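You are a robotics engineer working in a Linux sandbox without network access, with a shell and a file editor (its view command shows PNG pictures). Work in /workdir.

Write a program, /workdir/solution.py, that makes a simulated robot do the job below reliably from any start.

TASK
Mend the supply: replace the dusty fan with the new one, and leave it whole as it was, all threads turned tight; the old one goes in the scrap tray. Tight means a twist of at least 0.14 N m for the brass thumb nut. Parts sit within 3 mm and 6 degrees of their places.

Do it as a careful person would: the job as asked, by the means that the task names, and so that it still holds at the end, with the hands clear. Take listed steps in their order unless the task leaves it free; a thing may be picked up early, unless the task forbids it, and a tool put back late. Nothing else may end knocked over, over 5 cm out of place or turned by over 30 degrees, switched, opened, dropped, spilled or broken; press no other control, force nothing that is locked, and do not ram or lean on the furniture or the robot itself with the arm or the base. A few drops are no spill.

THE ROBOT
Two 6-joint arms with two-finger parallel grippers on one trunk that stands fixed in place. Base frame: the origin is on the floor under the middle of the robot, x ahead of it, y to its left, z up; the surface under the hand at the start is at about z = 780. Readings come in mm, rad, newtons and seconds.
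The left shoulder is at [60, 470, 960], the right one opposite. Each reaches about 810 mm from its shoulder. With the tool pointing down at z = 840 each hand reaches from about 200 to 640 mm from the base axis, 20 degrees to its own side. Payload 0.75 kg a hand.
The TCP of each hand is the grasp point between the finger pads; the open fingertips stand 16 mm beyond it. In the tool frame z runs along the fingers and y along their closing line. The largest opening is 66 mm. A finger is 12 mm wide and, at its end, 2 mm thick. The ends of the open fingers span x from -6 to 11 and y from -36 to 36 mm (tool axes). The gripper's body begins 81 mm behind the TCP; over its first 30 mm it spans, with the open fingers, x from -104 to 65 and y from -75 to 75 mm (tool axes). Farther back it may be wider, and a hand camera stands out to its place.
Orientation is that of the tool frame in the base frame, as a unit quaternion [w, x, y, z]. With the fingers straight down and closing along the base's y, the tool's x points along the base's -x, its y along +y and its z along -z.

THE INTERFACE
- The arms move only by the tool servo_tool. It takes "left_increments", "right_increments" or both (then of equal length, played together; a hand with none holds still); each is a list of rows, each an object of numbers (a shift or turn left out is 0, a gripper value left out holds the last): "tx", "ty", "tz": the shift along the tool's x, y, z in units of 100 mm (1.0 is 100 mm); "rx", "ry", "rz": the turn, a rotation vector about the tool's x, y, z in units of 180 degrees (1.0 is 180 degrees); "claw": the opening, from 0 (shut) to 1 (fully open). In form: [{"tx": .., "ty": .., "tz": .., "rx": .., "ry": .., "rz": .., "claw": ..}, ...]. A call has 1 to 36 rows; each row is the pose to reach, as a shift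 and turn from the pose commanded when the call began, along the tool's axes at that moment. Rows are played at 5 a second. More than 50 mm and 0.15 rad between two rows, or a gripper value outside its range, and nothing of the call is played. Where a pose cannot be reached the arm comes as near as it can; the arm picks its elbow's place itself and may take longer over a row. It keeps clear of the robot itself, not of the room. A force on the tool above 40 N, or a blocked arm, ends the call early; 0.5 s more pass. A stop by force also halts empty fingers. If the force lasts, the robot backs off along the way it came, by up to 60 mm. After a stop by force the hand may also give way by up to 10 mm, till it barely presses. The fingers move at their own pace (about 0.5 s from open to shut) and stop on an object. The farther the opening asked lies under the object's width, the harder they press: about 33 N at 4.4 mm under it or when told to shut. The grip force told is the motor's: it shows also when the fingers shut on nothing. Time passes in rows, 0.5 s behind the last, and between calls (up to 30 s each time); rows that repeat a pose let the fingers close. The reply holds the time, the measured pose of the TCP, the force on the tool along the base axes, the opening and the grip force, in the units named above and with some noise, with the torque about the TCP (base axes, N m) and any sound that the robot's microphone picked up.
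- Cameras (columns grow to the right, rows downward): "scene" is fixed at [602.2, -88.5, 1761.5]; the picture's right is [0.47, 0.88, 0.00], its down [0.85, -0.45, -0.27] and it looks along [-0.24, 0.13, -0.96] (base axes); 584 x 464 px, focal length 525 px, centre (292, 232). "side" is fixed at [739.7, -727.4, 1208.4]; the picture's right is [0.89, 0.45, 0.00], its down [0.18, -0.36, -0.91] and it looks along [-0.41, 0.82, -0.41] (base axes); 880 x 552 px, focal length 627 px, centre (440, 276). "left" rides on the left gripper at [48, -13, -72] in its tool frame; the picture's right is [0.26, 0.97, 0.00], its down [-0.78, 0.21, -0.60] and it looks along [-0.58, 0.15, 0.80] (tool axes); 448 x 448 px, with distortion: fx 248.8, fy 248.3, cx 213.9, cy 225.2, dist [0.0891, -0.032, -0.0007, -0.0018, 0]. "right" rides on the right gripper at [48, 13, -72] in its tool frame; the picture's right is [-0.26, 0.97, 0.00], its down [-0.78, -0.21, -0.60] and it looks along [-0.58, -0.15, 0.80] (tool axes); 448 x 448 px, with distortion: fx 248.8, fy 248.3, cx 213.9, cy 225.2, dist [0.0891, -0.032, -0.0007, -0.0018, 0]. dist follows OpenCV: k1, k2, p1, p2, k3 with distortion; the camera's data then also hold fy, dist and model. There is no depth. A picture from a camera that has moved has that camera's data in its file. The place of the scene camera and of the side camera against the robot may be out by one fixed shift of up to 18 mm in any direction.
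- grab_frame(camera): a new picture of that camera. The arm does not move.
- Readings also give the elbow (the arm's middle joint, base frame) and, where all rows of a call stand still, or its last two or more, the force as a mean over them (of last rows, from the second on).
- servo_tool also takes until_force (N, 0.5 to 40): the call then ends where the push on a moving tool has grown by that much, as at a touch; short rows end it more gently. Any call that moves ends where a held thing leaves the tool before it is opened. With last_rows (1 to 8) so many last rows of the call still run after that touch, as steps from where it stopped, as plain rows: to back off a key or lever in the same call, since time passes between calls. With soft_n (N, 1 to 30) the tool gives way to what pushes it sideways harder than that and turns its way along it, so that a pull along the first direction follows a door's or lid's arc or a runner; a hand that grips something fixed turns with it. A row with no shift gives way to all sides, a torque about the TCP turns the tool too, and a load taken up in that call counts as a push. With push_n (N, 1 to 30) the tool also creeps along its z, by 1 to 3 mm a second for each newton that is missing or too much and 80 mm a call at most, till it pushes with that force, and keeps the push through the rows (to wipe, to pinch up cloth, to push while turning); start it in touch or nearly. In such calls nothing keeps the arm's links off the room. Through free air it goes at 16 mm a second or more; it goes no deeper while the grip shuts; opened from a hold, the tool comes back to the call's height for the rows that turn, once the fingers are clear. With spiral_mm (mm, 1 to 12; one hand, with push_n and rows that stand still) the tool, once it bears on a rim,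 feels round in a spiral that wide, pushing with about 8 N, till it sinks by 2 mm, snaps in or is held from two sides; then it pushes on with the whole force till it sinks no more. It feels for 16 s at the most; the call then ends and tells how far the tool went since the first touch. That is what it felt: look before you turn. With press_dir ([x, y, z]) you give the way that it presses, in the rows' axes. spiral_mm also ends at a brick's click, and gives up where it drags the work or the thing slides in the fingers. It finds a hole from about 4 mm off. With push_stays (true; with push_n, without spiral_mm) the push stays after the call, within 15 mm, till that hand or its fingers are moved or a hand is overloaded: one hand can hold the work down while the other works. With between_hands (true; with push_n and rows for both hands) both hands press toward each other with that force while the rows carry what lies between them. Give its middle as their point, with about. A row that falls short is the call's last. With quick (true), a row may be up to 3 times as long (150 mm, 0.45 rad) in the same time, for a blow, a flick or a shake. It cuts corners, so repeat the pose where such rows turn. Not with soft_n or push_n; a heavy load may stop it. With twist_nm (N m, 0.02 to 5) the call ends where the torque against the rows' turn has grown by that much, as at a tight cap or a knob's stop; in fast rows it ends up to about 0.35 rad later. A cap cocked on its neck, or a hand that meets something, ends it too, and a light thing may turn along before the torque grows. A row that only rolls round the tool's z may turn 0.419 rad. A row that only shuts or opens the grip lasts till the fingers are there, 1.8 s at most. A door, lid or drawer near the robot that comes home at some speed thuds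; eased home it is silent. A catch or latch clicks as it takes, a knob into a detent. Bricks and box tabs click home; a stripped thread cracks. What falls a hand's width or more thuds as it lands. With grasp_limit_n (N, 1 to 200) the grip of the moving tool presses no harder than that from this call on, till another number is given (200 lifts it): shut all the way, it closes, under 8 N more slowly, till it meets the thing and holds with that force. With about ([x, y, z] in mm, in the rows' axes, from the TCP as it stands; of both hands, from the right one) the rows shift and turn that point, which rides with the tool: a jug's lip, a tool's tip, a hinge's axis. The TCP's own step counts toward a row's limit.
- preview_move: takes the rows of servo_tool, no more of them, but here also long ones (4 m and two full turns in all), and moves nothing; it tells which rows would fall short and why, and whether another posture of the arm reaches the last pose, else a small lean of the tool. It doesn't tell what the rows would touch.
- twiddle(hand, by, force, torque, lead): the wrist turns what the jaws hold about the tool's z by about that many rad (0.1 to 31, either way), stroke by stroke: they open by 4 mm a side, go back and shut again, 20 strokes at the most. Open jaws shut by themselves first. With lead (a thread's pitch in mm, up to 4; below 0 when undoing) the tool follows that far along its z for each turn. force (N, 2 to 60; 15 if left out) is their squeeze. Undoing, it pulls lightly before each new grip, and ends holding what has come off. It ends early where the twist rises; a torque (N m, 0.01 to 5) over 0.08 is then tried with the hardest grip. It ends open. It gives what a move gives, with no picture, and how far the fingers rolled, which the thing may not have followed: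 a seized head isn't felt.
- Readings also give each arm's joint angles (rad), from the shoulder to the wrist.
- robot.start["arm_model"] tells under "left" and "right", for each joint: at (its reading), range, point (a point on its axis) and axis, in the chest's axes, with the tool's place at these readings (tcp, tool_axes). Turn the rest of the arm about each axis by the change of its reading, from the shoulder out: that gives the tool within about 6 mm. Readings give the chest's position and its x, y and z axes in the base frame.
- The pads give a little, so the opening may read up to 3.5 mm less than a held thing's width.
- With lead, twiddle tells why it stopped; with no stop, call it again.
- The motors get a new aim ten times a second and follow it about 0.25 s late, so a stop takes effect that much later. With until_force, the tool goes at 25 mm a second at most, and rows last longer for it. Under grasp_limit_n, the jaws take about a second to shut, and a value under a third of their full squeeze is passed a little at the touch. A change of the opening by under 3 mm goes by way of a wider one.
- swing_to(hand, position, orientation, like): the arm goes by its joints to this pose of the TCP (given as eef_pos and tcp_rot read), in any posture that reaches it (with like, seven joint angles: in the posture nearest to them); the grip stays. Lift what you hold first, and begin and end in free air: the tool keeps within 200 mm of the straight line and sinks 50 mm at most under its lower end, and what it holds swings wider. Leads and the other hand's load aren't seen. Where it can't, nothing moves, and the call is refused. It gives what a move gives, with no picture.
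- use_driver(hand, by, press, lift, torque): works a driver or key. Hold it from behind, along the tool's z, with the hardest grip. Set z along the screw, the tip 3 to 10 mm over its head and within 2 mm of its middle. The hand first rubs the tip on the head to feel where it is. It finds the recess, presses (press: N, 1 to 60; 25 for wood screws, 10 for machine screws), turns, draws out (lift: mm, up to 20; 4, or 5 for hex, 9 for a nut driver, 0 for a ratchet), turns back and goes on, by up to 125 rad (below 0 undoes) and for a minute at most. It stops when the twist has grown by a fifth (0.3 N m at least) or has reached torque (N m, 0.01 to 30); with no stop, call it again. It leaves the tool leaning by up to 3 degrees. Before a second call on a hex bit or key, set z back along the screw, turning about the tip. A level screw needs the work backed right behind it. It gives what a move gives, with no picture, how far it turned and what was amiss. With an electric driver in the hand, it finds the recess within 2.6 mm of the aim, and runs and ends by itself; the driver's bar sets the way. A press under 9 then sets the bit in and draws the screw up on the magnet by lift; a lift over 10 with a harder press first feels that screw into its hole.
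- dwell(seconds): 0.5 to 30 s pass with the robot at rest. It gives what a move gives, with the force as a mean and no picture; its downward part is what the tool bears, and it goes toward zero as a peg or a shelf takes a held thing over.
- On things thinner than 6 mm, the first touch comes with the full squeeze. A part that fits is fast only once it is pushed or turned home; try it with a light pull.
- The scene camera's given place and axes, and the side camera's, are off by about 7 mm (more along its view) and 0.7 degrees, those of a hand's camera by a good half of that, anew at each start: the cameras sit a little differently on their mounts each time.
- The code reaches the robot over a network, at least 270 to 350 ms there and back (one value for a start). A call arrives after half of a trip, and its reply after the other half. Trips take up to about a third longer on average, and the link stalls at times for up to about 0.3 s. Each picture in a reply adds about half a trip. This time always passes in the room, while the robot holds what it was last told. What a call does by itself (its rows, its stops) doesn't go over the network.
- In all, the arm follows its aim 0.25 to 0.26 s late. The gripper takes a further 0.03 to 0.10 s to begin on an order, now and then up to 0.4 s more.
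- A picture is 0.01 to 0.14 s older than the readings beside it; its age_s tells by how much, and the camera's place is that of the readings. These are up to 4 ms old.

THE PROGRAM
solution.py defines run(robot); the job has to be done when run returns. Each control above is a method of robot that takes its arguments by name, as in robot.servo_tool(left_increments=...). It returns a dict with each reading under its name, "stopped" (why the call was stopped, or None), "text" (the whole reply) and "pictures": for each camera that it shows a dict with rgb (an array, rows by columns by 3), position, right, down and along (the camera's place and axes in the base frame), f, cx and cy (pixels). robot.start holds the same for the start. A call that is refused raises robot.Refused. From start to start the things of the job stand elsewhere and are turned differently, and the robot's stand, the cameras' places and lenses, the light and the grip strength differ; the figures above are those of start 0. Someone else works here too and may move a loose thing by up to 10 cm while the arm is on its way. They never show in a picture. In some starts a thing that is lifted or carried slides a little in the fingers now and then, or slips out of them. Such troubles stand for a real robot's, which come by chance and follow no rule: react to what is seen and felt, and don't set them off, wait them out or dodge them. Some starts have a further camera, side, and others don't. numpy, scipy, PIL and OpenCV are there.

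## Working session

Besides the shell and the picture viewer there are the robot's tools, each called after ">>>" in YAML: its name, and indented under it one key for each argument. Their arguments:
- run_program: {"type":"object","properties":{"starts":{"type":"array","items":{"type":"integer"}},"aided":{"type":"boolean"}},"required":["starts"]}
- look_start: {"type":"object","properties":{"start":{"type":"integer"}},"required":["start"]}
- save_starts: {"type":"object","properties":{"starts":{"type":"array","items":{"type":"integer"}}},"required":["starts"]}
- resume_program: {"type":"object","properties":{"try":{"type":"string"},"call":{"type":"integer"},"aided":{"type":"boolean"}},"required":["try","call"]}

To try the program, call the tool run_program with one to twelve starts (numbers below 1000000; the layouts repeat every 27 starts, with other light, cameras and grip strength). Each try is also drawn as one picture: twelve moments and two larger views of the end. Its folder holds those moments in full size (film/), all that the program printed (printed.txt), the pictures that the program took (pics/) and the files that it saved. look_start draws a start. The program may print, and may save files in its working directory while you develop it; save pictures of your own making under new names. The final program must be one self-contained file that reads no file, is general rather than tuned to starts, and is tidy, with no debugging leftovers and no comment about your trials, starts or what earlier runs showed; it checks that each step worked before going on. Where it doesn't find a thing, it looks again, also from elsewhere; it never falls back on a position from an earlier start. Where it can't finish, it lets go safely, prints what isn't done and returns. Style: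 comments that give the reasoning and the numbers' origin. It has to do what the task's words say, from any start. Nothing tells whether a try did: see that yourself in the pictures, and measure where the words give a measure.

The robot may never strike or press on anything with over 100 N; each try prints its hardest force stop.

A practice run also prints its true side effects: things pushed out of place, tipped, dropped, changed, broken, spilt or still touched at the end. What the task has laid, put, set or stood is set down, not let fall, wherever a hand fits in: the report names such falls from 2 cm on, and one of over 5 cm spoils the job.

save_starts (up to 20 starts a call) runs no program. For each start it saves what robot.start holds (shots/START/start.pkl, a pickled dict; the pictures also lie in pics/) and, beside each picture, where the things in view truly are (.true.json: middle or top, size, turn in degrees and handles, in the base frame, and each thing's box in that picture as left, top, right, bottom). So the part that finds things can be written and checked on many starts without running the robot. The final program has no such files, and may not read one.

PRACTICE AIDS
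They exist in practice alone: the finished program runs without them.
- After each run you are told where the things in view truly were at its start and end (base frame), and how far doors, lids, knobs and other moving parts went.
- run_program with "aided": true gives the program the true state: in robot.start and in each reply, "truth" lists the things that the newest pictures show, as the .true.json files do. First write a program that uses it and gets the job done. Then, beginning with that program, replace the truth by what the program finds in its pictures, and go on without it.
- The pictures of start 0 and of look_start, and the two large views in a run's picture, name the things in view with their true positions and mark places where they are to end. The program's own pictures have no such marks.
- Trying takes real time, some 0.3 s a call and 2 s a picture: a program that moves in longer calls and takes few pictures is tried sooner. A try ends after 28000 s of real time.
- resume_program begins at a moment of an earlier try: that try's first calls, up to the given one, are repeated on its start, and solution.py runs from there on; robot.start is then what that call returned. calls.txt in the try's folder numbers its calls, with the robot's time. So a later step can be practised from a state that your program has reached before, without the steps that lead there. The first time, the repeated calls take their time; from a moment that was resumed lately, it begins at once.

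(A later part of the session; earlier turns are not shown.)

>>> run_program:
  starts: [0,2,6,9,12,20,24,41,13,15,17,21]
  aided: true

```text
start 0: the program ran to its end; ended at 429 s after 198 calls; force stops 0; side effects: ps old is still touched; picture: runs/021_start0/film.png
truly, at the start (base frame, mm): power supply middle [368.0, -54.0, 822.0], turned -134.0 degrees; new fan middle [567.0, 233.0, 790.0], turned -159.0 degrees; fan guard middle [351.0, -72.0, 853.0], turned -134.0 degrees; brass thumb nut middle [350.0, -43.0, 864.0], turned -134.0 degrees; brass thumb nut middle [351.0, -100.0, 864.0], turned -134.0 degrees; dusty fan middle [351.0, -72.0, 840.0], turned -134.0 degrees; scrap top [492.0, -252.0, 784.0], turned -71.0 degrees; scrap tray middle [492.0, -252.0, 794.0], turned -71.0 degrees
truly, at the end (base frame, mm):

start 2: the program ran to its end; ended at 166 s after 84 calls; force stops 0; side effects: none; picture: runs/021_start2/film.png
truly, at the start (base frame, mm): power supply middle [441.0, 145.0, 822.0], turned -108.0 degrees; new fan middle [601.0, 99.0, 790.0], turned 79.0 degrees; fan guard middle [433.0, 121.0, 853.0], turned -108.0 degrees; brass thumb nut middle [420.0, 146.0, 864.0], turned -108.0 degrees; brass thumb nut middle [446.0, 96.0, 864.0], turned -108.0 degrees; dusty fan middle [433.0, 121.0, 840.0], turned -108.0 degrees; scrap top [513.0, -25.0, 784.0], turned -89.0 degrees; scrap tray middle [513.0, -25.0, 794.0], turned -89.0 degrees
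truly, at the end (base frame, mm): power supply middle [439.0, 144.0, 822.0], turned -109.0 degrees; new fan middle [601.0, 99.0, 790.0], turned 79.0 degrees; fan guard middle [431.0, 121.0, 853.0], turned -109.0 degrees; brass thumb nut middle [419.0, 146.0, 864.0], turned -109.0 degrees; brass thumb nut middle [432.0, 113.0, 864.0], turned -36.0 degrees; dusty fan middle [431.0, 121.0, 840.0], turned -109.0 degrees; scrap top [513.0, -25.0, 784.0], turned -89.0 degrees

start 6: the program ran to its end; ended at 246 s after 105 calls; force stops 0; side effects: none; picture: runs/021_start6/film.png
truly, at the start (base frame, mm): power supply middle [383.0, 95.0, 822.0], turned -71.0 degrees; new fan middle [511.0, 208.0, 790.0], turned -1.0 degrees; fan guard middle [391.0, 71.0, 853.0], turned -71.0 degrees; brass thumb nut middle [366.0, 83.0, 864.0], turned -71.0 degrees; brass thumb nut middle [417.0, 59.0, 864.0], turned -71.0 degrees; dusty fan middle [391.0, 71.0, 840.0], turned -71.0 degrees; scrap top [541.0, -140.0, 784.0], turned 26.0 degrees; scrap tray middle [541.0, -140.0, 794.0], turned 26.0 degrees
truly, at the end (base frame, mm): power supply middle [384.0, 96.0, 822.0], turned -71.0 degrees; new fan middle [511.0, 208.0, 790.0], turned -1.0 degrees; fan guard middle [392.0, 72.0, 853.0], turned -71.0 degrees; brass thumb nut middle [392.0, 110.0, 837.0], turned 2.0 degrees; brass thumb nut middle [334.0, -22.0, 787.0], turned 84.0 degrees; dusty fan middle [392.0, 72.0, 840.0], turned -71.0 degrees; scrap top [541.0, -140.0, 784.0], turned 26.0 degrees; scrap tray middle [541.0, -140.0, 794.0], turned 26.0 degrees

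start 9: the program ran to its end; ended at 152 s after 72 calls; force stops 0; side effects: none; picture: runs/021_start9/film.png
truly, at the start (base frame, mm): power supply middle [422.0, 132.0, 822.0], turned -102.0 degrees; new fan middle [536.0, -27.0, 790.0], turned -114.0 degrees; fan guard middle [416.0, 107.0, 853.0], turned -102.0 degrees; brass thumb nut middle [401.0, 131.0, 864.0], turned -102.0 degrees; brass thumb nut middle [432.0, 83.0, 864.0], turned -102.0 degrees; dusty fan middle [416.0, 107.0, 840.0], turned -102.0 degrees; scrap top [405.0, -165.0, 784.0], turned -57.0 degrees; scrap tray middle [405.0, -165.0, 794.0], turned -57.0 degrees
truly, at the end (base frame, mm): power supply middle [422.0, 131.0, 822.0], turned -102.0 degrees; new fan middle [536.0, -27.0, 790.0], turned -114.0 degrees; fan guard middle [416.0, 107.0, 853.0], turned -102.0 degrees; brass thumb nut middle [401.0, 131.0, 864.0], turned -102.0 degrees; brass thumb nut middle [411.0, 110.0, 864.0], turned 104.0 degrees; dusty fan middle [416.0, 107.0, 840.0], turned -102.0 degrees; scrap top [405.0, -165.0, 784.0], turned -57.0 degrees; scrap tray middle [405.0, -165.0, 794.0], turned -57.0 degrees

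start 12: the program ran to its end; ended at 332 s after 169 calls; force stops 0; side effects: none; picture: runs/021_start12/film.png
truly, at the start (base frame, mm): power supply middle [437.0, 83.0, 822.0], turned -133.0 degrees; new fan middle [353.0, -91.0, 790.0], turned -50.0 degrees; fan guard middle [420.0, 65.0, 853.0], turned -133.0 degrees; brass thumb nut middle [419.0, 93.0, 864.0], turned -133.0 degrees; brass thumb nut middle [422.0, 36.0, 864.0], turned -133.0 degrees; dusty fan middle [420.0, 65.0, 840.0], turned -133.0 degrees; scrap top [425.0, -257.0, 784.0], turned -65.0 degrees; scrap tray middle [425.0, -257.0, 794.0], turned -65.0 degrees
truly, at the end (base frame, mm): power supply middle [433.0, 85.0, 822.0], turned -136.0 degrees; new fan middle [353.0, -91.0, 790.0], turned -50.0 degrees; fan guard middle [415.0, 67.0, 853.0], turned -136.0 degrees; brass thumb nut middle [429.0, 131.0, 837.0], turned -59.0 degrees; brass thumb nut middle [555.0, -39.0, 790.0], turned -32.0 degrees; dusty fan middle [415.0, 67.0, 840.0], turned -136.0 degrees; scrap top [425.0, -257.0, 784.0], turned -65.0 degrees; scrap tray middle [425.0, -257.0, 794.0], turned -65.0 degrees
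truly, parts that move: test key slides from 0 (shut) to 2 (open) mm: -0 at the start, -0 to -0 on the way, -0 at the end

start 20: the program ran to its end; ended at 143 s after 63 calls; force stops 0; side effects: none; picture: runs/021_start20/film.png
truly, at the start (base frame, mm): power supply middle [335.0, -3.0, 822.0], turned -122.0 degrees; new fan middle [505.0, -61.0, 790.0], turned -72.0 degrees; fan guard middle [322.0, -24.0, 853.0], turned -122.0 degrees; brass thumb nut middle [316.0, 4.0, 864.0], turned -122.0 degrees; brass thumb nut middle [328.0, -51.0, 864.0], turned -122.0 degrees; dusty fan middle [322.0, -24.0, 840.0], turned -122.0 degrees; scrap top [511.0, 58.0, 784.0], turned 177.0 degrees; scrap tray middle [511.0, 58.0, 794.0], turned 177.0 degrees
truly, at the end (base frame, mm): power supply middle [334.0, -3.0, 822.0], turned -122.0 degrees; new fan middle [505.0, -61.0, 790.0], turned -72.0 degrees; fan guard middle [321.0, -24.0, 853.0], turned -122.0 degrees; brass thumb nut middle [302.0, -22.0, 864.0], turned -4.0 degrees; brass thumb nut middle [328.0, -52.0, 864.0], turned -122.0 degrees; dusty fan middle [321.0, -24.0, 840.0], turned -122.0 degrees; scrap top [511.0, 58.0, 784.0], turned 177.0 degrees

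start 24: the program ran to its end; ended at 147 s after 69 calls; force stops 0; side effects: none; picture: runs/021_start24/film.png
truly, at the start (base frame, mm): power supply middle [459.0, -188.0, 822.0], turned -110.0 degrees; new fan middle [563.0, 1.0, 790.0], turned -47.0 degrees; fan guard middle [451.0, -211.0, 853.0], turned -110.0 degrees; brass thumb nut middle [439.0, -186.0, 864.0], turned -110.0 degrees; brass thumb nut middle [463.0, -237.0, 864.0], turned -110.0 degrees; dusty fan middle [451.0, -211.0, 840.0], turned -110.0 degrees; scrap top [616.0, -222.0, 784.0], turned 77.0 degrees
truly, at the end (base frame, mm): power supply middle [458.0, -188.0, 822.0], turned -109.0 degrees; new fan middle [563.0, 1.0, 790.0], turned -47.0 degrees; fan guard middle [450.0, -211.0, 853.0], turned -109.0 degrees; brass thumb nut middle [436.0, -204.0, 864.0], turned -39.0 degrees; brass thumb nut middle [462.0, -237.0, 864.0], turned -109.0 degrees; dusty fan middle [450.0, -211.0, 840.0], turned -109.0 degrees; scrap top [616.0, -222.0, 784.0], turned 77.0 degrees; scrap tray middle [616.0, -222.0, 794.0], turned 77.0 degrees

start 41: the program ran to its end; ended at 298 s after 142 calls; force stops 0; side effects: none; picture: runs/021_start41/film.png
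truly, at the start (base frame, mm): power supply middle [421.0, -10.0, 822.0], turned -66.0 degrees; new fan middle [440.0, 197.0, 790.0], turned 109.0 degrees; fan guard middle [431.0, -33.0, 853.0], turned -66.0 degrees; brass thumb nut middle [405.0, -23.0, 864.0], turned -66.0 degrees; brass thumb nut middle [458.0, -43.0, 864.0], turned -66.0 degrees; dusty fan middle [431.0, -33.0, 840.0], turned -66.0 degrees; scrap top [390.0, -239.0, 784.0], turned -127.0 degrees; scrap tray middle [390.0, -239.0, 794.0], turned -127.0 degrees
truly, at the end (base frame, mm): power supply middle [406.0, -26.0, 822.0], turned -68.0 degrees; new fan middle [440.0, 197.0, 790.0], turned 109.0 degrees; fan guard middle [415.0, -49.0, 853.0], turned -68.0 degrees; brass thumb nut middle [420.0, -56.0, 864.0], turned 114.0 degrees; brass thumb nut middle [523.0, -36.0, 787.0], turned 10.0 degrees; dusty fan middle [415.0, -49.0, 840.0], turned -68.0 degrees; scrap top [390.0, -239.0, 784.0], turned -127.0 degrees; scrap tray middle [390.0, -239.0, 794.0], turned -127.0 degrees

start 13: the program ran to its end; ended at 134 s after 61 calls; force stops 0; side effects: none; picture: runs/021_start13/film.png
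truly, at the start (base frame, mm): power supply middle [329.0, -46.0, 822.0], turned -119.0 degrees; new fan middle [520.0, 168.0, 790.0], turned -30.0 degrees; fan guard middle [317.0, -68.0, 853.0], turned -119.0 degrees; brass thumb nut middle [309.0, -41.0, 864.0], turned -119.0 degrees; brass thumb nut middle [324.0, -95.0, 864.0], turned -119.0 degrees; dusty fan middle [317.0, -68.0, 840.0], turned -119.0 degrees; scrap top [516.0, -75.0, 784.0], turned -48.0 degrees; scrap tray middle [516.0, -75.0, 794.0], turned -48.0 degrees
truly, at the end (base frame, mm): power supply middle [329.0, -46.0, 822.0], turned -119.0 degrees; new fan middle [520.0, 168.0, 790.0], turned -30.0 degrees; fan guard middle [317.0, -68.0, 853.0], turned -119.0 degrees; brass thumb nut middle [309.0, -58.0, 864.0], turned -43.0 degrees; brass thumb nut middle [324.0, -95.0, 864.0], turned -119.0 degrees; dusty fan middle [317.0, -68.0, 840.0], turned -119.0 degrees; scrap top [516.0, -75.0, 784.0], turned -48.0 degrees

start 15: the program ran to its end; ended at 413 s after 196 calls; force stops 0; side effects: none; picture: runs/021_start15/film.png
truly, at the start (base frame, mm): power supply middle [382.0, -55.0, 822.0], turned -14.0 degrees; new fan middle [327.0, 103.0, 790.0], turned 166.0 degrees; fan guard middle [406.0, -61.0, 853.0], turned -14.0 degrees; brass thumb nut middle [382.0, -76.0, 864.0], turned -14.0 degrees; brass thumb nut middle [431.0, -46.0, 864.0], turned -14.0 degrees; dusty fan middle [406.0, -61.0, 840.0], turned -14.0 degrees; scrap top [355.0, -258.0, 784.0], turned -105.0 degrees; scrap tray middle [355.0, -258.0, 794.0], turned -105.0 degrees
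truly, at the end (base frame, mm): power supply middle [383.0, -59.0, 822.0], turned -17.0 degrees; new fan middle [327.0, 103.0, 790.0], turned 166.0 degrees; fan guard middle [511.0, -47.0, 783.0], turned 179.0 degrees; brass thumb nut middle [383.0, -142.0, 787.0], turned 151.0 degrees; brass thumb nut middle [800.0, -272.0, 790.0], turned 139.0 degrees; dusty fan middle [413.0, -65.0, 855.0], turned -86.0 degrees; scrap top [355.0, -258.0, 784.0], turned -105.0 degrees; scrap tray middle [355.0, -258.0, 794.0], turned -105.0 degrees
truly, parts that move: test key slides from 0 (shut) to 2 (open) mm: -0 at the start, -0 to -0 on the way, -0 at the end

start 17: the program ran to its end; ended at 136 s after 61 calls; force stops 0; side effects: none; picture: runs/021_start17/film.png
truly, at the start (base frame, mm): power supply middle [498.0, -120.0, 822.0], turned -137.0 degrees; new fan middle [498.0, 56.0, 790.0], turned -30.0 degrees; fan guard middle [479.0, -137.0, 853.0], turned -137.0 degrees; brass thumb nut middle [480.0, -109.0, 864.0], turned -137.0 degrees; brass thumb nut middle [479.0, -166.0, 864.0], turned -137.0 degrees; dusty fan middle [479.0, -137.0, 840.0], turned -137.0 degrees; scrap top [429.0, -316.0, 784.0], turned -95.0 degrees; scrap tray middle [429.0, -316.0, 794.0], turned -95.0 degrees
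truly, at the end (base frame, mm): power supply middle [497.0, -120.0, 822.0], turned -136.0 degrees; new fan middle [498.0, 56.0, 790.0], turned -30.0 degrees; fan guard middle [479.0, -137.0, 853.0], turned -136.0 degrees; brass thumb nut middle [493.0, -120.0, 864.0], turned -67.0 degrees; brass thumb nut middle [479.0, -166.0, 864.0], turned -136.0 degrees; dusty fan middle [479.0, -137.0, 840.0], turned -136.0 degrees; scrap top [429.0, -316.0, 784.0], turned -95.0 degrees; scrap tray middle [429.0, -316.0, 794.0], turned -95.0 degrees

start 21: the program ran to its end; ended at 141 s after 64 calls; force stops 0; side effects: none; picture: runs/021_start21/film.png
truly, at the start (base frame, mm): power supply middle [412.0, 66.0, 822.0], turned -138.0 degrees; new fan middle [502.0, 297.0, 790.0], turned -175.0 degrees; fan guard middle [394.0, 50.0, 853.0], turned -138.0 degrees; brass thumb nut middle [395.0, 78.0, 864.0], turned -138.0 degrees; brass thumb nut middle [392.0, 21.0, 864.0], turned -138.0 degrees; dusty fan middle [394.0, 50.0, 840.0], turned -138.0 degrees; scrap top [421.0, -167.0, 784.0], turned -77.0 degrees; scrap tray middle [421.0, -167.0, 794.0], turned -77.0 degrees
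truly, at the end (base frame, mm): power supply middle [411.0, 67.0, 822.0], turned -139.0 degrees; new fan middle [502.0, 297.0, 790.0], turned -175.0 degrees; fan guard middle [392.0, 51.0, 853.0], turned -139.0 degrees; brass thumb nut middle [394.0, 79.0, 864.0], turned -139.0 degrees; brass thumb nut middle [390.0, 23.0, 868.0], turned -69.0 degrees; dusty fan middle [392.0, 51.0, 840.0], turned -139.0 degrees; scrap top [421.0, -167.0, 784.0], turned -77.0 degrees; scrap tray middle [421.0, -167.0, 794.0], turned -77.0 degrees
```

```bash
cd /workdir && cat build.sh lint.sh && wc -l src/*.py
```

```text
#!/bin/bash
# build.sh MAIN : library + main file -> solution.py
cat src/[a-y]*.py "$@" > solution.py; python3 -m py_compile solution.py
#!/bin/bash
python3 - <<'P'
import ast,builtins,re
src=open('/workdir/solution.py').read(); t=ast.parse(src)
defs={n.name for n in ast.walk(t) if isinstance(n,(ast.FunctionDef,ast.ClassDef))}|{n.attr for n in ast.walk(t) if isinstance(n,ast.Attribute) and isinstance(n.ctx,ast.Store)}
used={(n.attr) for n in ast.walk(t) if isinstance(n,ast.Attribute) and isinstance(n.value,(ast.Name,ast.Attribute)) and (getattr(n.value,'id',None) or n.value.attr) in ('self','arm','worker','supply','bench','chain','kind','part')}
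print('undefined attrs',used-defs)
names={n.id for n in ast.walk(t) if isinstance(n,ast.Name) and isinstance(n.ctx,ast.Load)}
stored={n.id for n in ast.walk(t) if isinstance(n,ast.Name) and isinstance(n.ctx,ast.Store)}|{a.arg for n in ast.walk(t) if isinstance(n,ast.arguments) for a in n.args+n.kwonlyargs+[x for x in (n.vararg,n.kwarg) if x]}|defs|set(dir(builtins))
print('undefined names',names-stored)
allused=names|{n.attr for n in ast.walk(t) if isinstance(n,ast.Attribute) and isinstance(n.ctx,ast.Load)}
top={n.id for s in t.body if isinstance(s,ast.Assign) for n in ast.walk(s) if isinstance(n,ast.Name) and isinstance(n.ctx,ast.Store)}
print('unused',(defs|top)-allused)
P
   76 src/a_head.py
  256 src/b_edges.py
  138 src/c_models.py
   72 src/d_kin.py
   67 src/d_parts.py
  353 src/e_arm.py
   92 src/f_lid.py
   88 src/g_scene.py
  150 src/h_bench.py
  251 src/i_hands.py
  476 src/j_job.py
    4 src/z_run.py
 2023 total
```

```bash
cd /workdir && cat src/j_job.py src/z_run.py
```

```text
# ---------------------------------------------------------------------------------------------
# The job
# ---------------------------------------------------------------------------------------------

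STROKE = 2.8            # a stroke rolls the wrist from minus to plus this, of its 3.05 rad
PITCH = 0.7             # of the M4 studs
STROKE_RISE = PITCH * STROKE / np.pi
NUT_GRIP = 20.0         # the TCP over a nut's underside
LIGHT_GRIP = 17.0
TIGHT = 0.22
ATTEMPTS = 7


class Job(Hands):
    def __init__(self, robot):
        super().__init__(robot)
        self.worker = None      # the arm that works at the supply
        self.tight = set()

    # --- getting ready

    def survey(self):
        for arm in self.arms:
            arm.calibrate(View(self.robot.start["pictures"][arm.side]))
            self.rise(arm)
            arm.swing(arm.chain.inverse(self.rest_pose(arm), arm.chain.facing(self.rest_pose(arm))))
        bench, supply = self.bench, self.supply
        bench.bare = bare_table(self.scene())
        for thing, name, finder in ((supply, "supply", supply_in_scene), (bench.tray, TRAY.name, tray_in_scene),
                                    (bench.new_fan, NEW_FAN.name, new_fan_in_scene)):
            thing.place = next(self.sightings(finder), None)
            if thing.place is None:
                raise Unseen(name)
        sighted = supply.place
        self.choose_worker()
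        self.visit_supply(self.worker, FULL_GAP)
        self.choose_worker()
        # The scene camera is out by 40 mm at most, and by the same for all things.
        if norm((supply.place - sighted)[:2, 3]) < 45:
            bench.offset[:2] = (supply.place - sighted)[:2, 3]
        for part in bench.loose():
            part.place = shift(*bench.offset) @ part.place
        supply.home = supply.place

    def choose_worker(self):
        self.worker = max(self.arms, key=lambda arm: min(self.slack_at(arm, stud) for stud in (0, 1)))

    def slack_at(self, arm, stud):
        return arm.chain.slack(arm.as_read(self.supply.at(STUDS[stud], 58)))

    def studs(self):
        """The stud that is farther from the worker, and the nearer one."""
        return sorted((0, 1), key=lambda stud: self.slack_at(self.worker, stud))

    def slide(self, goal):
        """Slides the supply to a place.  The jaws take the fan and the guard across the supply's width,
        so that it can neither tip over its long side nor swivel."""
        arm = self.worker
        self.visit_supply(arm, FULL_GAP)

        def cost(G):
            ends = [place @ shift(*SEAT) @ G for place in (self.supply.place, goal)]
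            short = LEAST_SLACK + 4 - min(arm.chain.slack(arm.as_read(T)) for T in ends)
            return 2 * max(short, 0) + tilt_of(G @ DOWN) + 100 * (max(abs(roll_at(arm, T)) for T in ends) > STROKE)
        grasps = [shift(0, 0, FAN_HEIGHT - 4) @ grasp(GUARD, yaw, lean) for yaw in (0, np.pi) for lean in (0, 6, -6)]
        G = min(grasps, key=cost)
        self.travel(arm, backed_off(self.seat(0) @ G, 55))
        self.see_supply(arm, 20)
        self.close_in(arm, GUARD, lambda: self.seat(0) @ G, lambda: self.see_supply(arm))
        arm.set_gap(0)
        # Aiming 2 mm high keeps the arm's weight off the supply.
        arm.move(shift(0, 0, 2) @ goal @ inv(self.supply.place) @ arm.tool, step=3, free=False)
        arm.tap(4)
        self.supply.place = goal
        arm.let_go(FULL_GAP)
        arm.raise_by(40, step=8)
        self.see_supply(arm, 20)

    def draw_near(self):
        """Brings the supply so near that the hand can stand upright over both nuts."""
        for _ in range(3):
            far = self.studs()[0]
            short = LEAST_SLACK + 6 - self.slack_at(self.worker, far)
            if short > 0:
                way = (self.worker.chain.shoulder - apply(self.supply.place, STUDS[far])) * [1, 1, 0]
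                self.slide(shift(*unit(way) * (short + 8)) @ self.supply.place)

    def out_of_place(self):
        """The supply may end 50 mm and 30 degrees from where it stood; this keeps a third in hand."""
        d = difference(self.supply.place, self.supply.home)
        return norm(d[:2]) > 35 or np.degrees(abs(d[5])) > 20

    def push_back(self):
        """Slides the supply back to within 12 mm of where it stood, which is easier to reach."""
        way = (self.supply.place - self.supply.home)[:3, 3]
        self.slide(shift(*unit(way) * min(norm(way), 12)) @ self.supply.home)
        if self.out_of_place():
            raise Trouble("the supply does not go back to its place")

    # --- nuts

    def over_stud(self, stud, z):
        """The tool upright over a stud, turned as it is now."""
        return self.worker.in_line(self.supply.at(STUDS[stud], z)) @ DOWN

    def grip_height(self, stud):
        return min(self.supply.nuts[stud], NUT_FREE) + NUT_GRIP

    def centre_on_nut(self, stud):
        arm = self.worker
        self.align(arm, lambda: self.see_supply(arm), lambda: self.over_stud(stud, self.grip_height(stud)), 1.3, 2.0)

    def round_nut(self, stud, roll):
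        """Brings the open jaws down round a nut on its stud, with the wrist at this roll."""
        arm = self.worker
        self.travel(arm, self.over_stud(stud, 90))
        arm.roll_to(roll, arm.resting, NUT.opening)
        self.see_supply(arm, 20)
        arm.move(self.over_stud(stud, self.grip_height(stud) + 24), step=10)
        self.see_supply(arm)
        arm.move(self.over_stud(stud, self.grip_height(stud) + 2), step=7)
        self.centre_on_nut(stud)

    def new_grip(self, stud, roll):
        """Opens the jaws round a nut and turns them back for the next stroke."""
        arm = self.worker
        if (inv(self.supply.place) @ arm.tool)[2, 3] - TIP < NUT_SEATED + 2.5:      # the tips would sweep the guard
            arm.let_go(NUT.opening)
            arm.tap(-4)
        arm.roll_to(roll, arm.resting, NUT.opening)
        self.centre_on_nut(stud)

    def nut_height(self, stud):
        """How high a nut stands over the lid by a new picture; None if it is not on this stud."""
        arm = self.worker
        view = self.see_supply(arm)
        guess = self.supply.place @ shift(*STUDS[stud][:2], min(self.supply.nuts.get(stud, NUT_FREE), NUT_FREE))
        T = self.fit_part(arm, view, Part(NUT), guess, 4)
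        seen = None if T is None else (inv(self.supply.place) @ arm.camera @ T)[:3, 3] - STUDS[stud]
        return seen[2] if T is not None and norm(seen[:2]) < 2.5 else None

    def take_off_nut(self, stud):
        arm, nuts = self.worker, self.supply.nuts
        self.draw_near()
        self.round_nut(stud, STROKE)
        for _ in range(12):
            # Only breaking the nut loose and lifting it need the hard grip.
            seated, free = nuts[stud] == NUT_SEATED, nuts[stud] + STROKE_RISE > NUT_FREE + 0.2
            arm.roll_to(-STROKE, arm.resting, 0 if seated or free else LIGHT_GRIP)
            nuts[stud] += STROKE_RISE
            if free and self.nut_comes_off(stud):
                return self.lay_aside(arm, arm)
            self.new_grip(stud, STROKE)
        raise Trouble("a nut does not come off")

    def comes_away(self):
        """Tries the held nut with a light pull.  If the supply comes along, it is set down again."""
        arm = self.worker
        start, height = arm.read, self.held_on_lid()[2, 3]
        arm.raise_by(9, step=2.5, free=False)
        if self.held_on_lid()[2, 3] > height + 3.5:
            return True
        arm.tap(arm.read[2, 3] - start[2, 3])
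        return False

    def nut_comes_off(self, stud):
        arm = self.worker
        self.see_supply(arm)
        arm.grip(self.bench.nuts[stud], self.supply.place @ shift(*STUDS[stud][:2], NUT_FREE))
        height = self.supply.nuts.pop(stud)
        if self.comes_away():
            return True
        self.supply.nuts[stud] = height
        arm.let_go(NUT.opening)
        return False

    def nut_has_caught(self, stud):
        """A held nut's height shows to 1.5 mm, and one that rests on the stud's tip is 4 mm higher."""
        x, y, z = self.held_on_lid()[:3, 3] - STUDS[stud]
        return (z < NUT_FREE + 1.3 and np.hypot(x, y) < 2.5) or not self.comes_away()

    def start_nut(self, stud):
        """Sets the held nut on a stud and gives it its first stroke."""
        arm = self.worker
        for _ in range(3):
            self.travel(arm, self.over_stud(stud, 90))
            arm.roll_to(-STROKE, arm.resting, None)
            self.thread_on(STUDS[stud], lambda z: arm.in_line(self.supply.at(STUDS[stud], z)))
            arm.roll_to(STROKE, arm.bearing(0.002), None)
            if self.nut_has_caught(stud):
                return
        raise Trouble("a nut does not catch on its thread")

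    def put_on_nut(self, stud):
        """Starts a nut on its stud and runs it down till it is a stroke or less from the guard."""
        arm, nut, nuts = self.worker, self.bench.nuts[stud], self.supply.nuts
        self.draw_near()
        self.make_ready(nut, STUDS[stud], 0, QUARTERS)
        self.visit_supply(arm)
        self.start_nut(stud)
        arm.held, nuts[stud] = None, NUT_FREE - STROKE_RISE
        self.new_grip(stud, -STROKE)
        if self.nut_height(stud) is None:
            del nuts[stud]
            return self.recover(arm, nut, self.supply.at(STUDS[stud], NUT_FREE))
        while nuts[stud] > NUT_SEATED + STROKE_RISE + 0.1:
            # With this lead the shoulder creeps down about as fast as the nut does.
            arm.roll_to(STROKE, arm.bearing(-0.011), LIGHT_GRIP)
            nuts[stud] -= STROKE_RISE
            self.new_grip(stud, -STROKE)

    def tighten(self, stud):
        """Turns a nut till it meets the guard, backs off, and comes up to the torque slowly.

        That the twist rises at the same place twice shows that it is the nut's, not the wrist's."""
        arm = self.worker
        self.draw_near()
        self.round_nut(stud, -STROKE)
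        for _ in range(10):
            if arm.twist(STROKE - arm.roll, 0.17, 0.12):
                self.new_grip(stud, 0.0)
                arm.roll_to(-0.9, arm.resting, 0)
                if arm.twist(1.75, 0.05, TIGHT) and arm.roll > -0.25:
                    break
            self.new_grip(stud, -STROKE)
        else:
            raise Trouble("a nut does not get tight")
        arm.let_go(NUT.opening)
        height = self.nut_height(stud)
        if height is not None and height > NUT_SEATED + 2.2:
            self.supply.nuts[stud] = min(height, NUT_FREE) - 1
            self.take_off_nut(stud)
            raise Trouble("a nut binds before it meets the guard")
        self.supply.nuts[stud] = NUT_SEATED
        self.tight.add(stud)

    # --- fans and guard

    def held_on_lid(self):
        """Looks, and gives the held part's pose in the lid's frame."""
        arm = self.worker
        if not any(self.see_held(arm, self.see_supply(arm)) for _ in range(2)):
            raise Trouble(f"the {arm.held.kind.name} has shifted in the jaws")
        return inv(self.supply.place) @ arm.tool @ arm.hold

    def seat(self, z):
        return self.supply.place @ shift(SEAT[0], SEAT[1], z)

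    def along_studs(self, end):
        """Moves the held part to a height over the lid, with a look every 15 mm or less, so that
        the studs stay in line with its holes.  Gives the height that it has then."""
        arm = self.worker
        height = (arm.tool @ arm.hold - self.seat(0))[2, 3]
        for z in np.linspace(height, end, int(abs(end - height) / 15) + 2)[1:]:
            arm.move(self.seat(z) @ inv(arm.hold), step=3, free=False)
            height = self.held_on_lid()[2, 3]
        return height

    def lower_on(self):
        """Lowers the held part down the studs till it is borne; gives how far it stays over its seat."""
        floor = self.supply.height
        self.worker.touch_down(self.along_studs(floor + 4) - floor + 3)
        return self.held_on_lid()[2, 3] - floor

    def leave_on(self):
        self.supply.parts.append(self.worker.held.kind)
        self.worker.let_go(FULL_GAP)
        self.worker.raise_by(28, step=8)

    def lift_off(self):
        """Lifts the held part clear of the studs.  If the supply comes along, it is put back."""
        name = self.worker.held.kind.name
        if self.along_studs(STUD_HEIGHT + 8) < STUD_HEIGHT + 1:
            self.lower_on()
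            self.leave_on()
            raise Trouble(f"the {name} sticks on the studs")

    def take_off(self, part):
        """Lifts the topmost part off the studs."""
        arm, floor = self.worker, self.supply.height - part.kind.height
        self.visit_supply(arm, FULL_GAP)
        G = min((grasp(part.kind, yaw) for yaw in ACROSS), key=lambda G: abs(roll_at(arm, self.seat(floor) @ G)))
        self.close_in(arm, part.kind, lambda: self.seat(floor) @ G, lambda: self.see_supply(arm))
        arm.grip(part, self.seat(floor))
        self.supply.parts.pop()
        view = arm.picture()
        self.see_held(arm, view)
        if part.kind is OLD_FAN and self.label is None:
            self.label = label_print(view, arm.mount @ arm.hold)
        self.lift_off()

    def take_off_guard(self):
        self.take_off(self.bench.guard)
        self.lay_aside(self.worker, self.worker, ACROSS)

    def scrap_old_fan(self):
        """Into the tray, by way of the table and with the other hand if need be."""
        bench, fan = self.bench, self.bench.old_fan
        arm = self.worker
        if OLD_FAN in self.supply.parts:
            self.take_off(fan)
        for _ in range(5):
            taker = max(self.arms, key=lambda a: a.chain.slack(bench.tray.place @ DOWN))
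            if fan.place is not None:
                def plan():
                    takes = list(bench.takes(fan, fan.place, self.arms, 40))
                    return bench.into_tray(takes) or bench.onto_table(fan, fan.place, takes, taker)
                arm = self.fetch(fan, plan).arm
            if self.drop_in_tray(arm):
                return
            self.lay_aside(arm, taker)
        raise Trouble("the old fan cannot be brought to the tray")

    def drop_in_tray(self, arm):
        """Lays the held fan in the tray; gives False if this grasp does not reach there."""
        for look in (True, True, False):
            route = self.bench.into_tray([Route(arm, inv(arm.hold), None, 0)])
            if route is None:
                return False
            if look:
                self.find(arm, self.bench.tray, shift(0, 0, 95) @ route.goal @ route.grasp)
        self.set_down(arm, route.goal, 59)
        return True

    def make_ready(self, part, point, most_lean, quarters):
        """Gets a part into the worker's hand, upright; out of its reach, by way of the table."""
        bench, direct = self.bench, []

        def plan():
            direct[:] = [bench.onto_supply(part, bench.takes(part, part.place, [self.worker], most_lean, quarters), point)]
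            return direct[0] or bench.onto_table(part, part.place, bench.takes(part, part.place, self.arms, 40),
                                                 self.worker, quarters)
        for _ in range(5):
            arm = self.fetch(part, plan).arm
            if direct[0]:
                return
            self.lay_aside(arm, self.worker, quarters)
        raise Trouble(f"the {part.kind.name} cannot be brought to the supply")

    def thread_on(self, point, place):
        """Gets the studs' tips into the held part; place(z) is its pose in line with them."""
        arm = self.worker
        holes = np.zeros((1, 3)) if arm.held.kind.round else STUDS - SEAT
        self.travel(arm, place(STUD_HEIGHT + 22) @ inv(arm.hold))
        self.held_on_lid()
        arm.move(place(STUD_HEIGHT + 6) @ inv(arm.hold), step=7)
        for offset in [(0, 0, 0)] * 2 + [(np.cos(a), np.sin(a), 0) for a in np.arange(6) * 2.1 * np.pi / 3]:
            def goal():
                # The shoulder, which does the lowering, also draws the tool in a little.
                slope = arm.chain.forward(arm.joints)[1][:3, 1]
                over = max((arm.tool @ arm.hold - place(STUD_HEIGHT))[2, 3], 0)
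                return shift(*(offset + over * slope / slope[2] * [1, 1, 0])) @ place(STUD_HEIGHT + 3)
            self.align(arm, self.held_on_lid, goal, 0.55, 1.6, 1.0, tries=14)
            for _ in range(2):
                arm.tap(max((arm.tool @ arm.hold - place(NUT_FREE))[2, 3], 4.5))
                miss = apply(self.held_on_lid(), holes) - holes - point
                if miss[:, 2].max() < STUD_HEIGHT - 2:
                    break
            if miss[:, 2].max() < STUD_HEIGHT - 1.3 and np.linalg.norm(miss[:, :2], axis=1).max() < 1.8:
                return
            arm.tap(miss[:, 2].min() - STUD_HEIGHT - 4)
        raise Trouble(f"the {arm.held.kind.name} does not go on the studs")

    def mount(self, part):
        arm, floor = self.worker, self.supply.height
        self.make_ready(part, SEAT, 8, ACROSS)
        self.travel(arm, self.seat(75) @ inv(arm.hold))
        self.see_held(arm, self.see_supply(arm, 45))
        self.thread_on(SEAT, self.seat)
        if self.lower_on() > 3:
            self.lift_off()
            raise Trouble(f"the {part.kind.name} jams on the studs")
        self.leave_on()
        if not self.sits(part, floor, self.see_supply(arm)) and not self.sits(part, floor, self.visit_supply(arm)):
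            self.take_off(part)
            raise Trouble(f"the {part.kind.name} does not sit in its place")

    def sits(self, part, floor, view):
        """Does the worker's picture show the part on the studs, at this height?"""
        T = self.fit_part(self.worker, view, part, self.seat(floor), 8)
        miss = None if T is None else small(inv(self.seat(floor)) @ self.worker.camera @ T)
        return T is not None and norm(miss[:2]) < 2 and abs(miss[2]) < 3 and np.degrees(norm(miss[3:])) < 5

    # --- the order of the steps, and what to do when one fails

    def to_do(self):
        """What is left to do, in its order: for each step its name, its method and what that takes."""
        if self.supply.home is None:
            return [("find the supply and mend it", self.survey)]
        bench, parts, nuts = self.bench, self.supply.parts, self.supply.nuts
        far, near = self.studs()
        old = OLD_FAN in parts
        steps = [(old and far in nuts, "take off the far nut", self.take_off_nut, far),
                 (old and near in nuts, "take off the near nut", self.take_off_nut, near),
                 (old and GUARD in parts, "take off the guard", self.take_off_guard),
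                 (not bench.in_tray(bench.old_fan), "scrap the old fan", self.scrap_old_fan),
                 (NEW_FAN not in parts, "mount the new fan", self.mount, bench.new_fan),
                 (old or GUARD not in parts, "mount the guard", self.mount, bench.guard),
                 (old or near not in nuts, "put on the near nut", self.put_on_nut, near),
                 (old or far not in nuts, "put on the far nut", self.put_on_nut, far),
                 (far not in self.tight, "tighten the far nut", self.tighten, far),
                 (near not in self.tight, "tighten the near nut", self.tighten, near),
                 (self.out_of_place(), "put the supply back in its place", self.push_back)]
        return [step[1:] for step in steps if step[0]]

    def clear_hands(self):
        """After a failed step: both hands end empty and up, and every part's place is known."""
        for arm in self.arms:
            try:
                if arm.held:
                    self.put_away(arm)
            except Slipped:
                part, last = arm.held, arm.tool @ arm.hold
                arm.let_go(FULL_GAP)
                self.recover(arm, part, last)
            if arm.gap < NUT.opening - 3:
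                arm.let_go(NUT.opening)
            self.rise(arm)

    def put_away(self, arm):
        """Lays the held part on the table; a nut that is on a stud stays there."""
        arm.set_gap(0)
        if arm.held.kind.round:
            stud = self.bench.nuts.index(arm.held)
            seen = (inv(self.supply.place) @ arm.tool @ arm.hold)[:3, 3]
            if norm(seen - STUDS[stud] - (0, 0, NUT_FREE)) < 4 and self.nut_has_caught(stud):
                self.supply.nuts[stud] = NUT_FREE
                return arm.let_go(NUT.opening)
        arm.raise_by(max(TRAVEL - arm.tool[2, 3], 0), step=5, free=False)
        self.lay_aside(arm, self.worker)

    def recover(self, arm, part, last):
        """Finds where a part has come to lie that was lost at this pose."""
        if norm((last - self.seat(0))[:2, 3]) < 45:
            view = self.visit_supply(self.worker, FULL_GAP)
            if not part.kind.round and self.sits(part, self.supply.height, view):
                return self.supply.parts.append(part.kind)
            if part.kind.round and self.nut_height(self.bench.nuts.index(part)) is not None:
                self.supply.nuts[self.bench.nuts.index(part)] = NUT_FREE
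                return
        part.place = flat(*last[:2, 3], TABLE_Z, yaw_of(last))
        self.find(arm, part, flat(*last[:2, 3], TRAVEL + 10, yaw_of(arm.in_line(last))) @ DOWN)

    def leave(self, arm):
        """Parks an arm.  A part for which no place was found is set down on whatever is under it."""
        if arm.held:
            with contextlib.suppress(Slipped):
                arm.touch_down(arm.tool[2, 3] - TABLE_Z)
            arm.let_go(arm.held.kind.opening)
        self.park(arm)

    def mend(self):
        failures, failed = collections.Counter(), False
        while self.to_do() and max(failures.values(), default=0) < ATTEMPTS:
            name = "clear the hands"
            try:
                if failed:
                    self.clear_hands()
                    if self.supply.home is not None:
                        self.visit_supply(self.worker, FULL_GAP)
                    failed = False
                if self.to_do():
                    name, step, *arguments = self.to_do()[0]
                    step(*arguments)
            except Trouble as trouble:
                print(f"Trouble at '{name}': {trouble}.")
                failures[name] += 1
                failed = True
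        for step, *arguments in [(self.clear_hands,)] + [(self.leave, arm) for arm in self.arms]:
            try:
                step(*arguments)
            except Trouble as trouble:
                print(f"Trouble at the end: {trouble}.")
        left = [step[0] for step in self.to_do()]
        print("Not done: " + ", ".join(left) + "." if left else "The supply is mended.")


def run(robot):
    Job(robot).mend()
```

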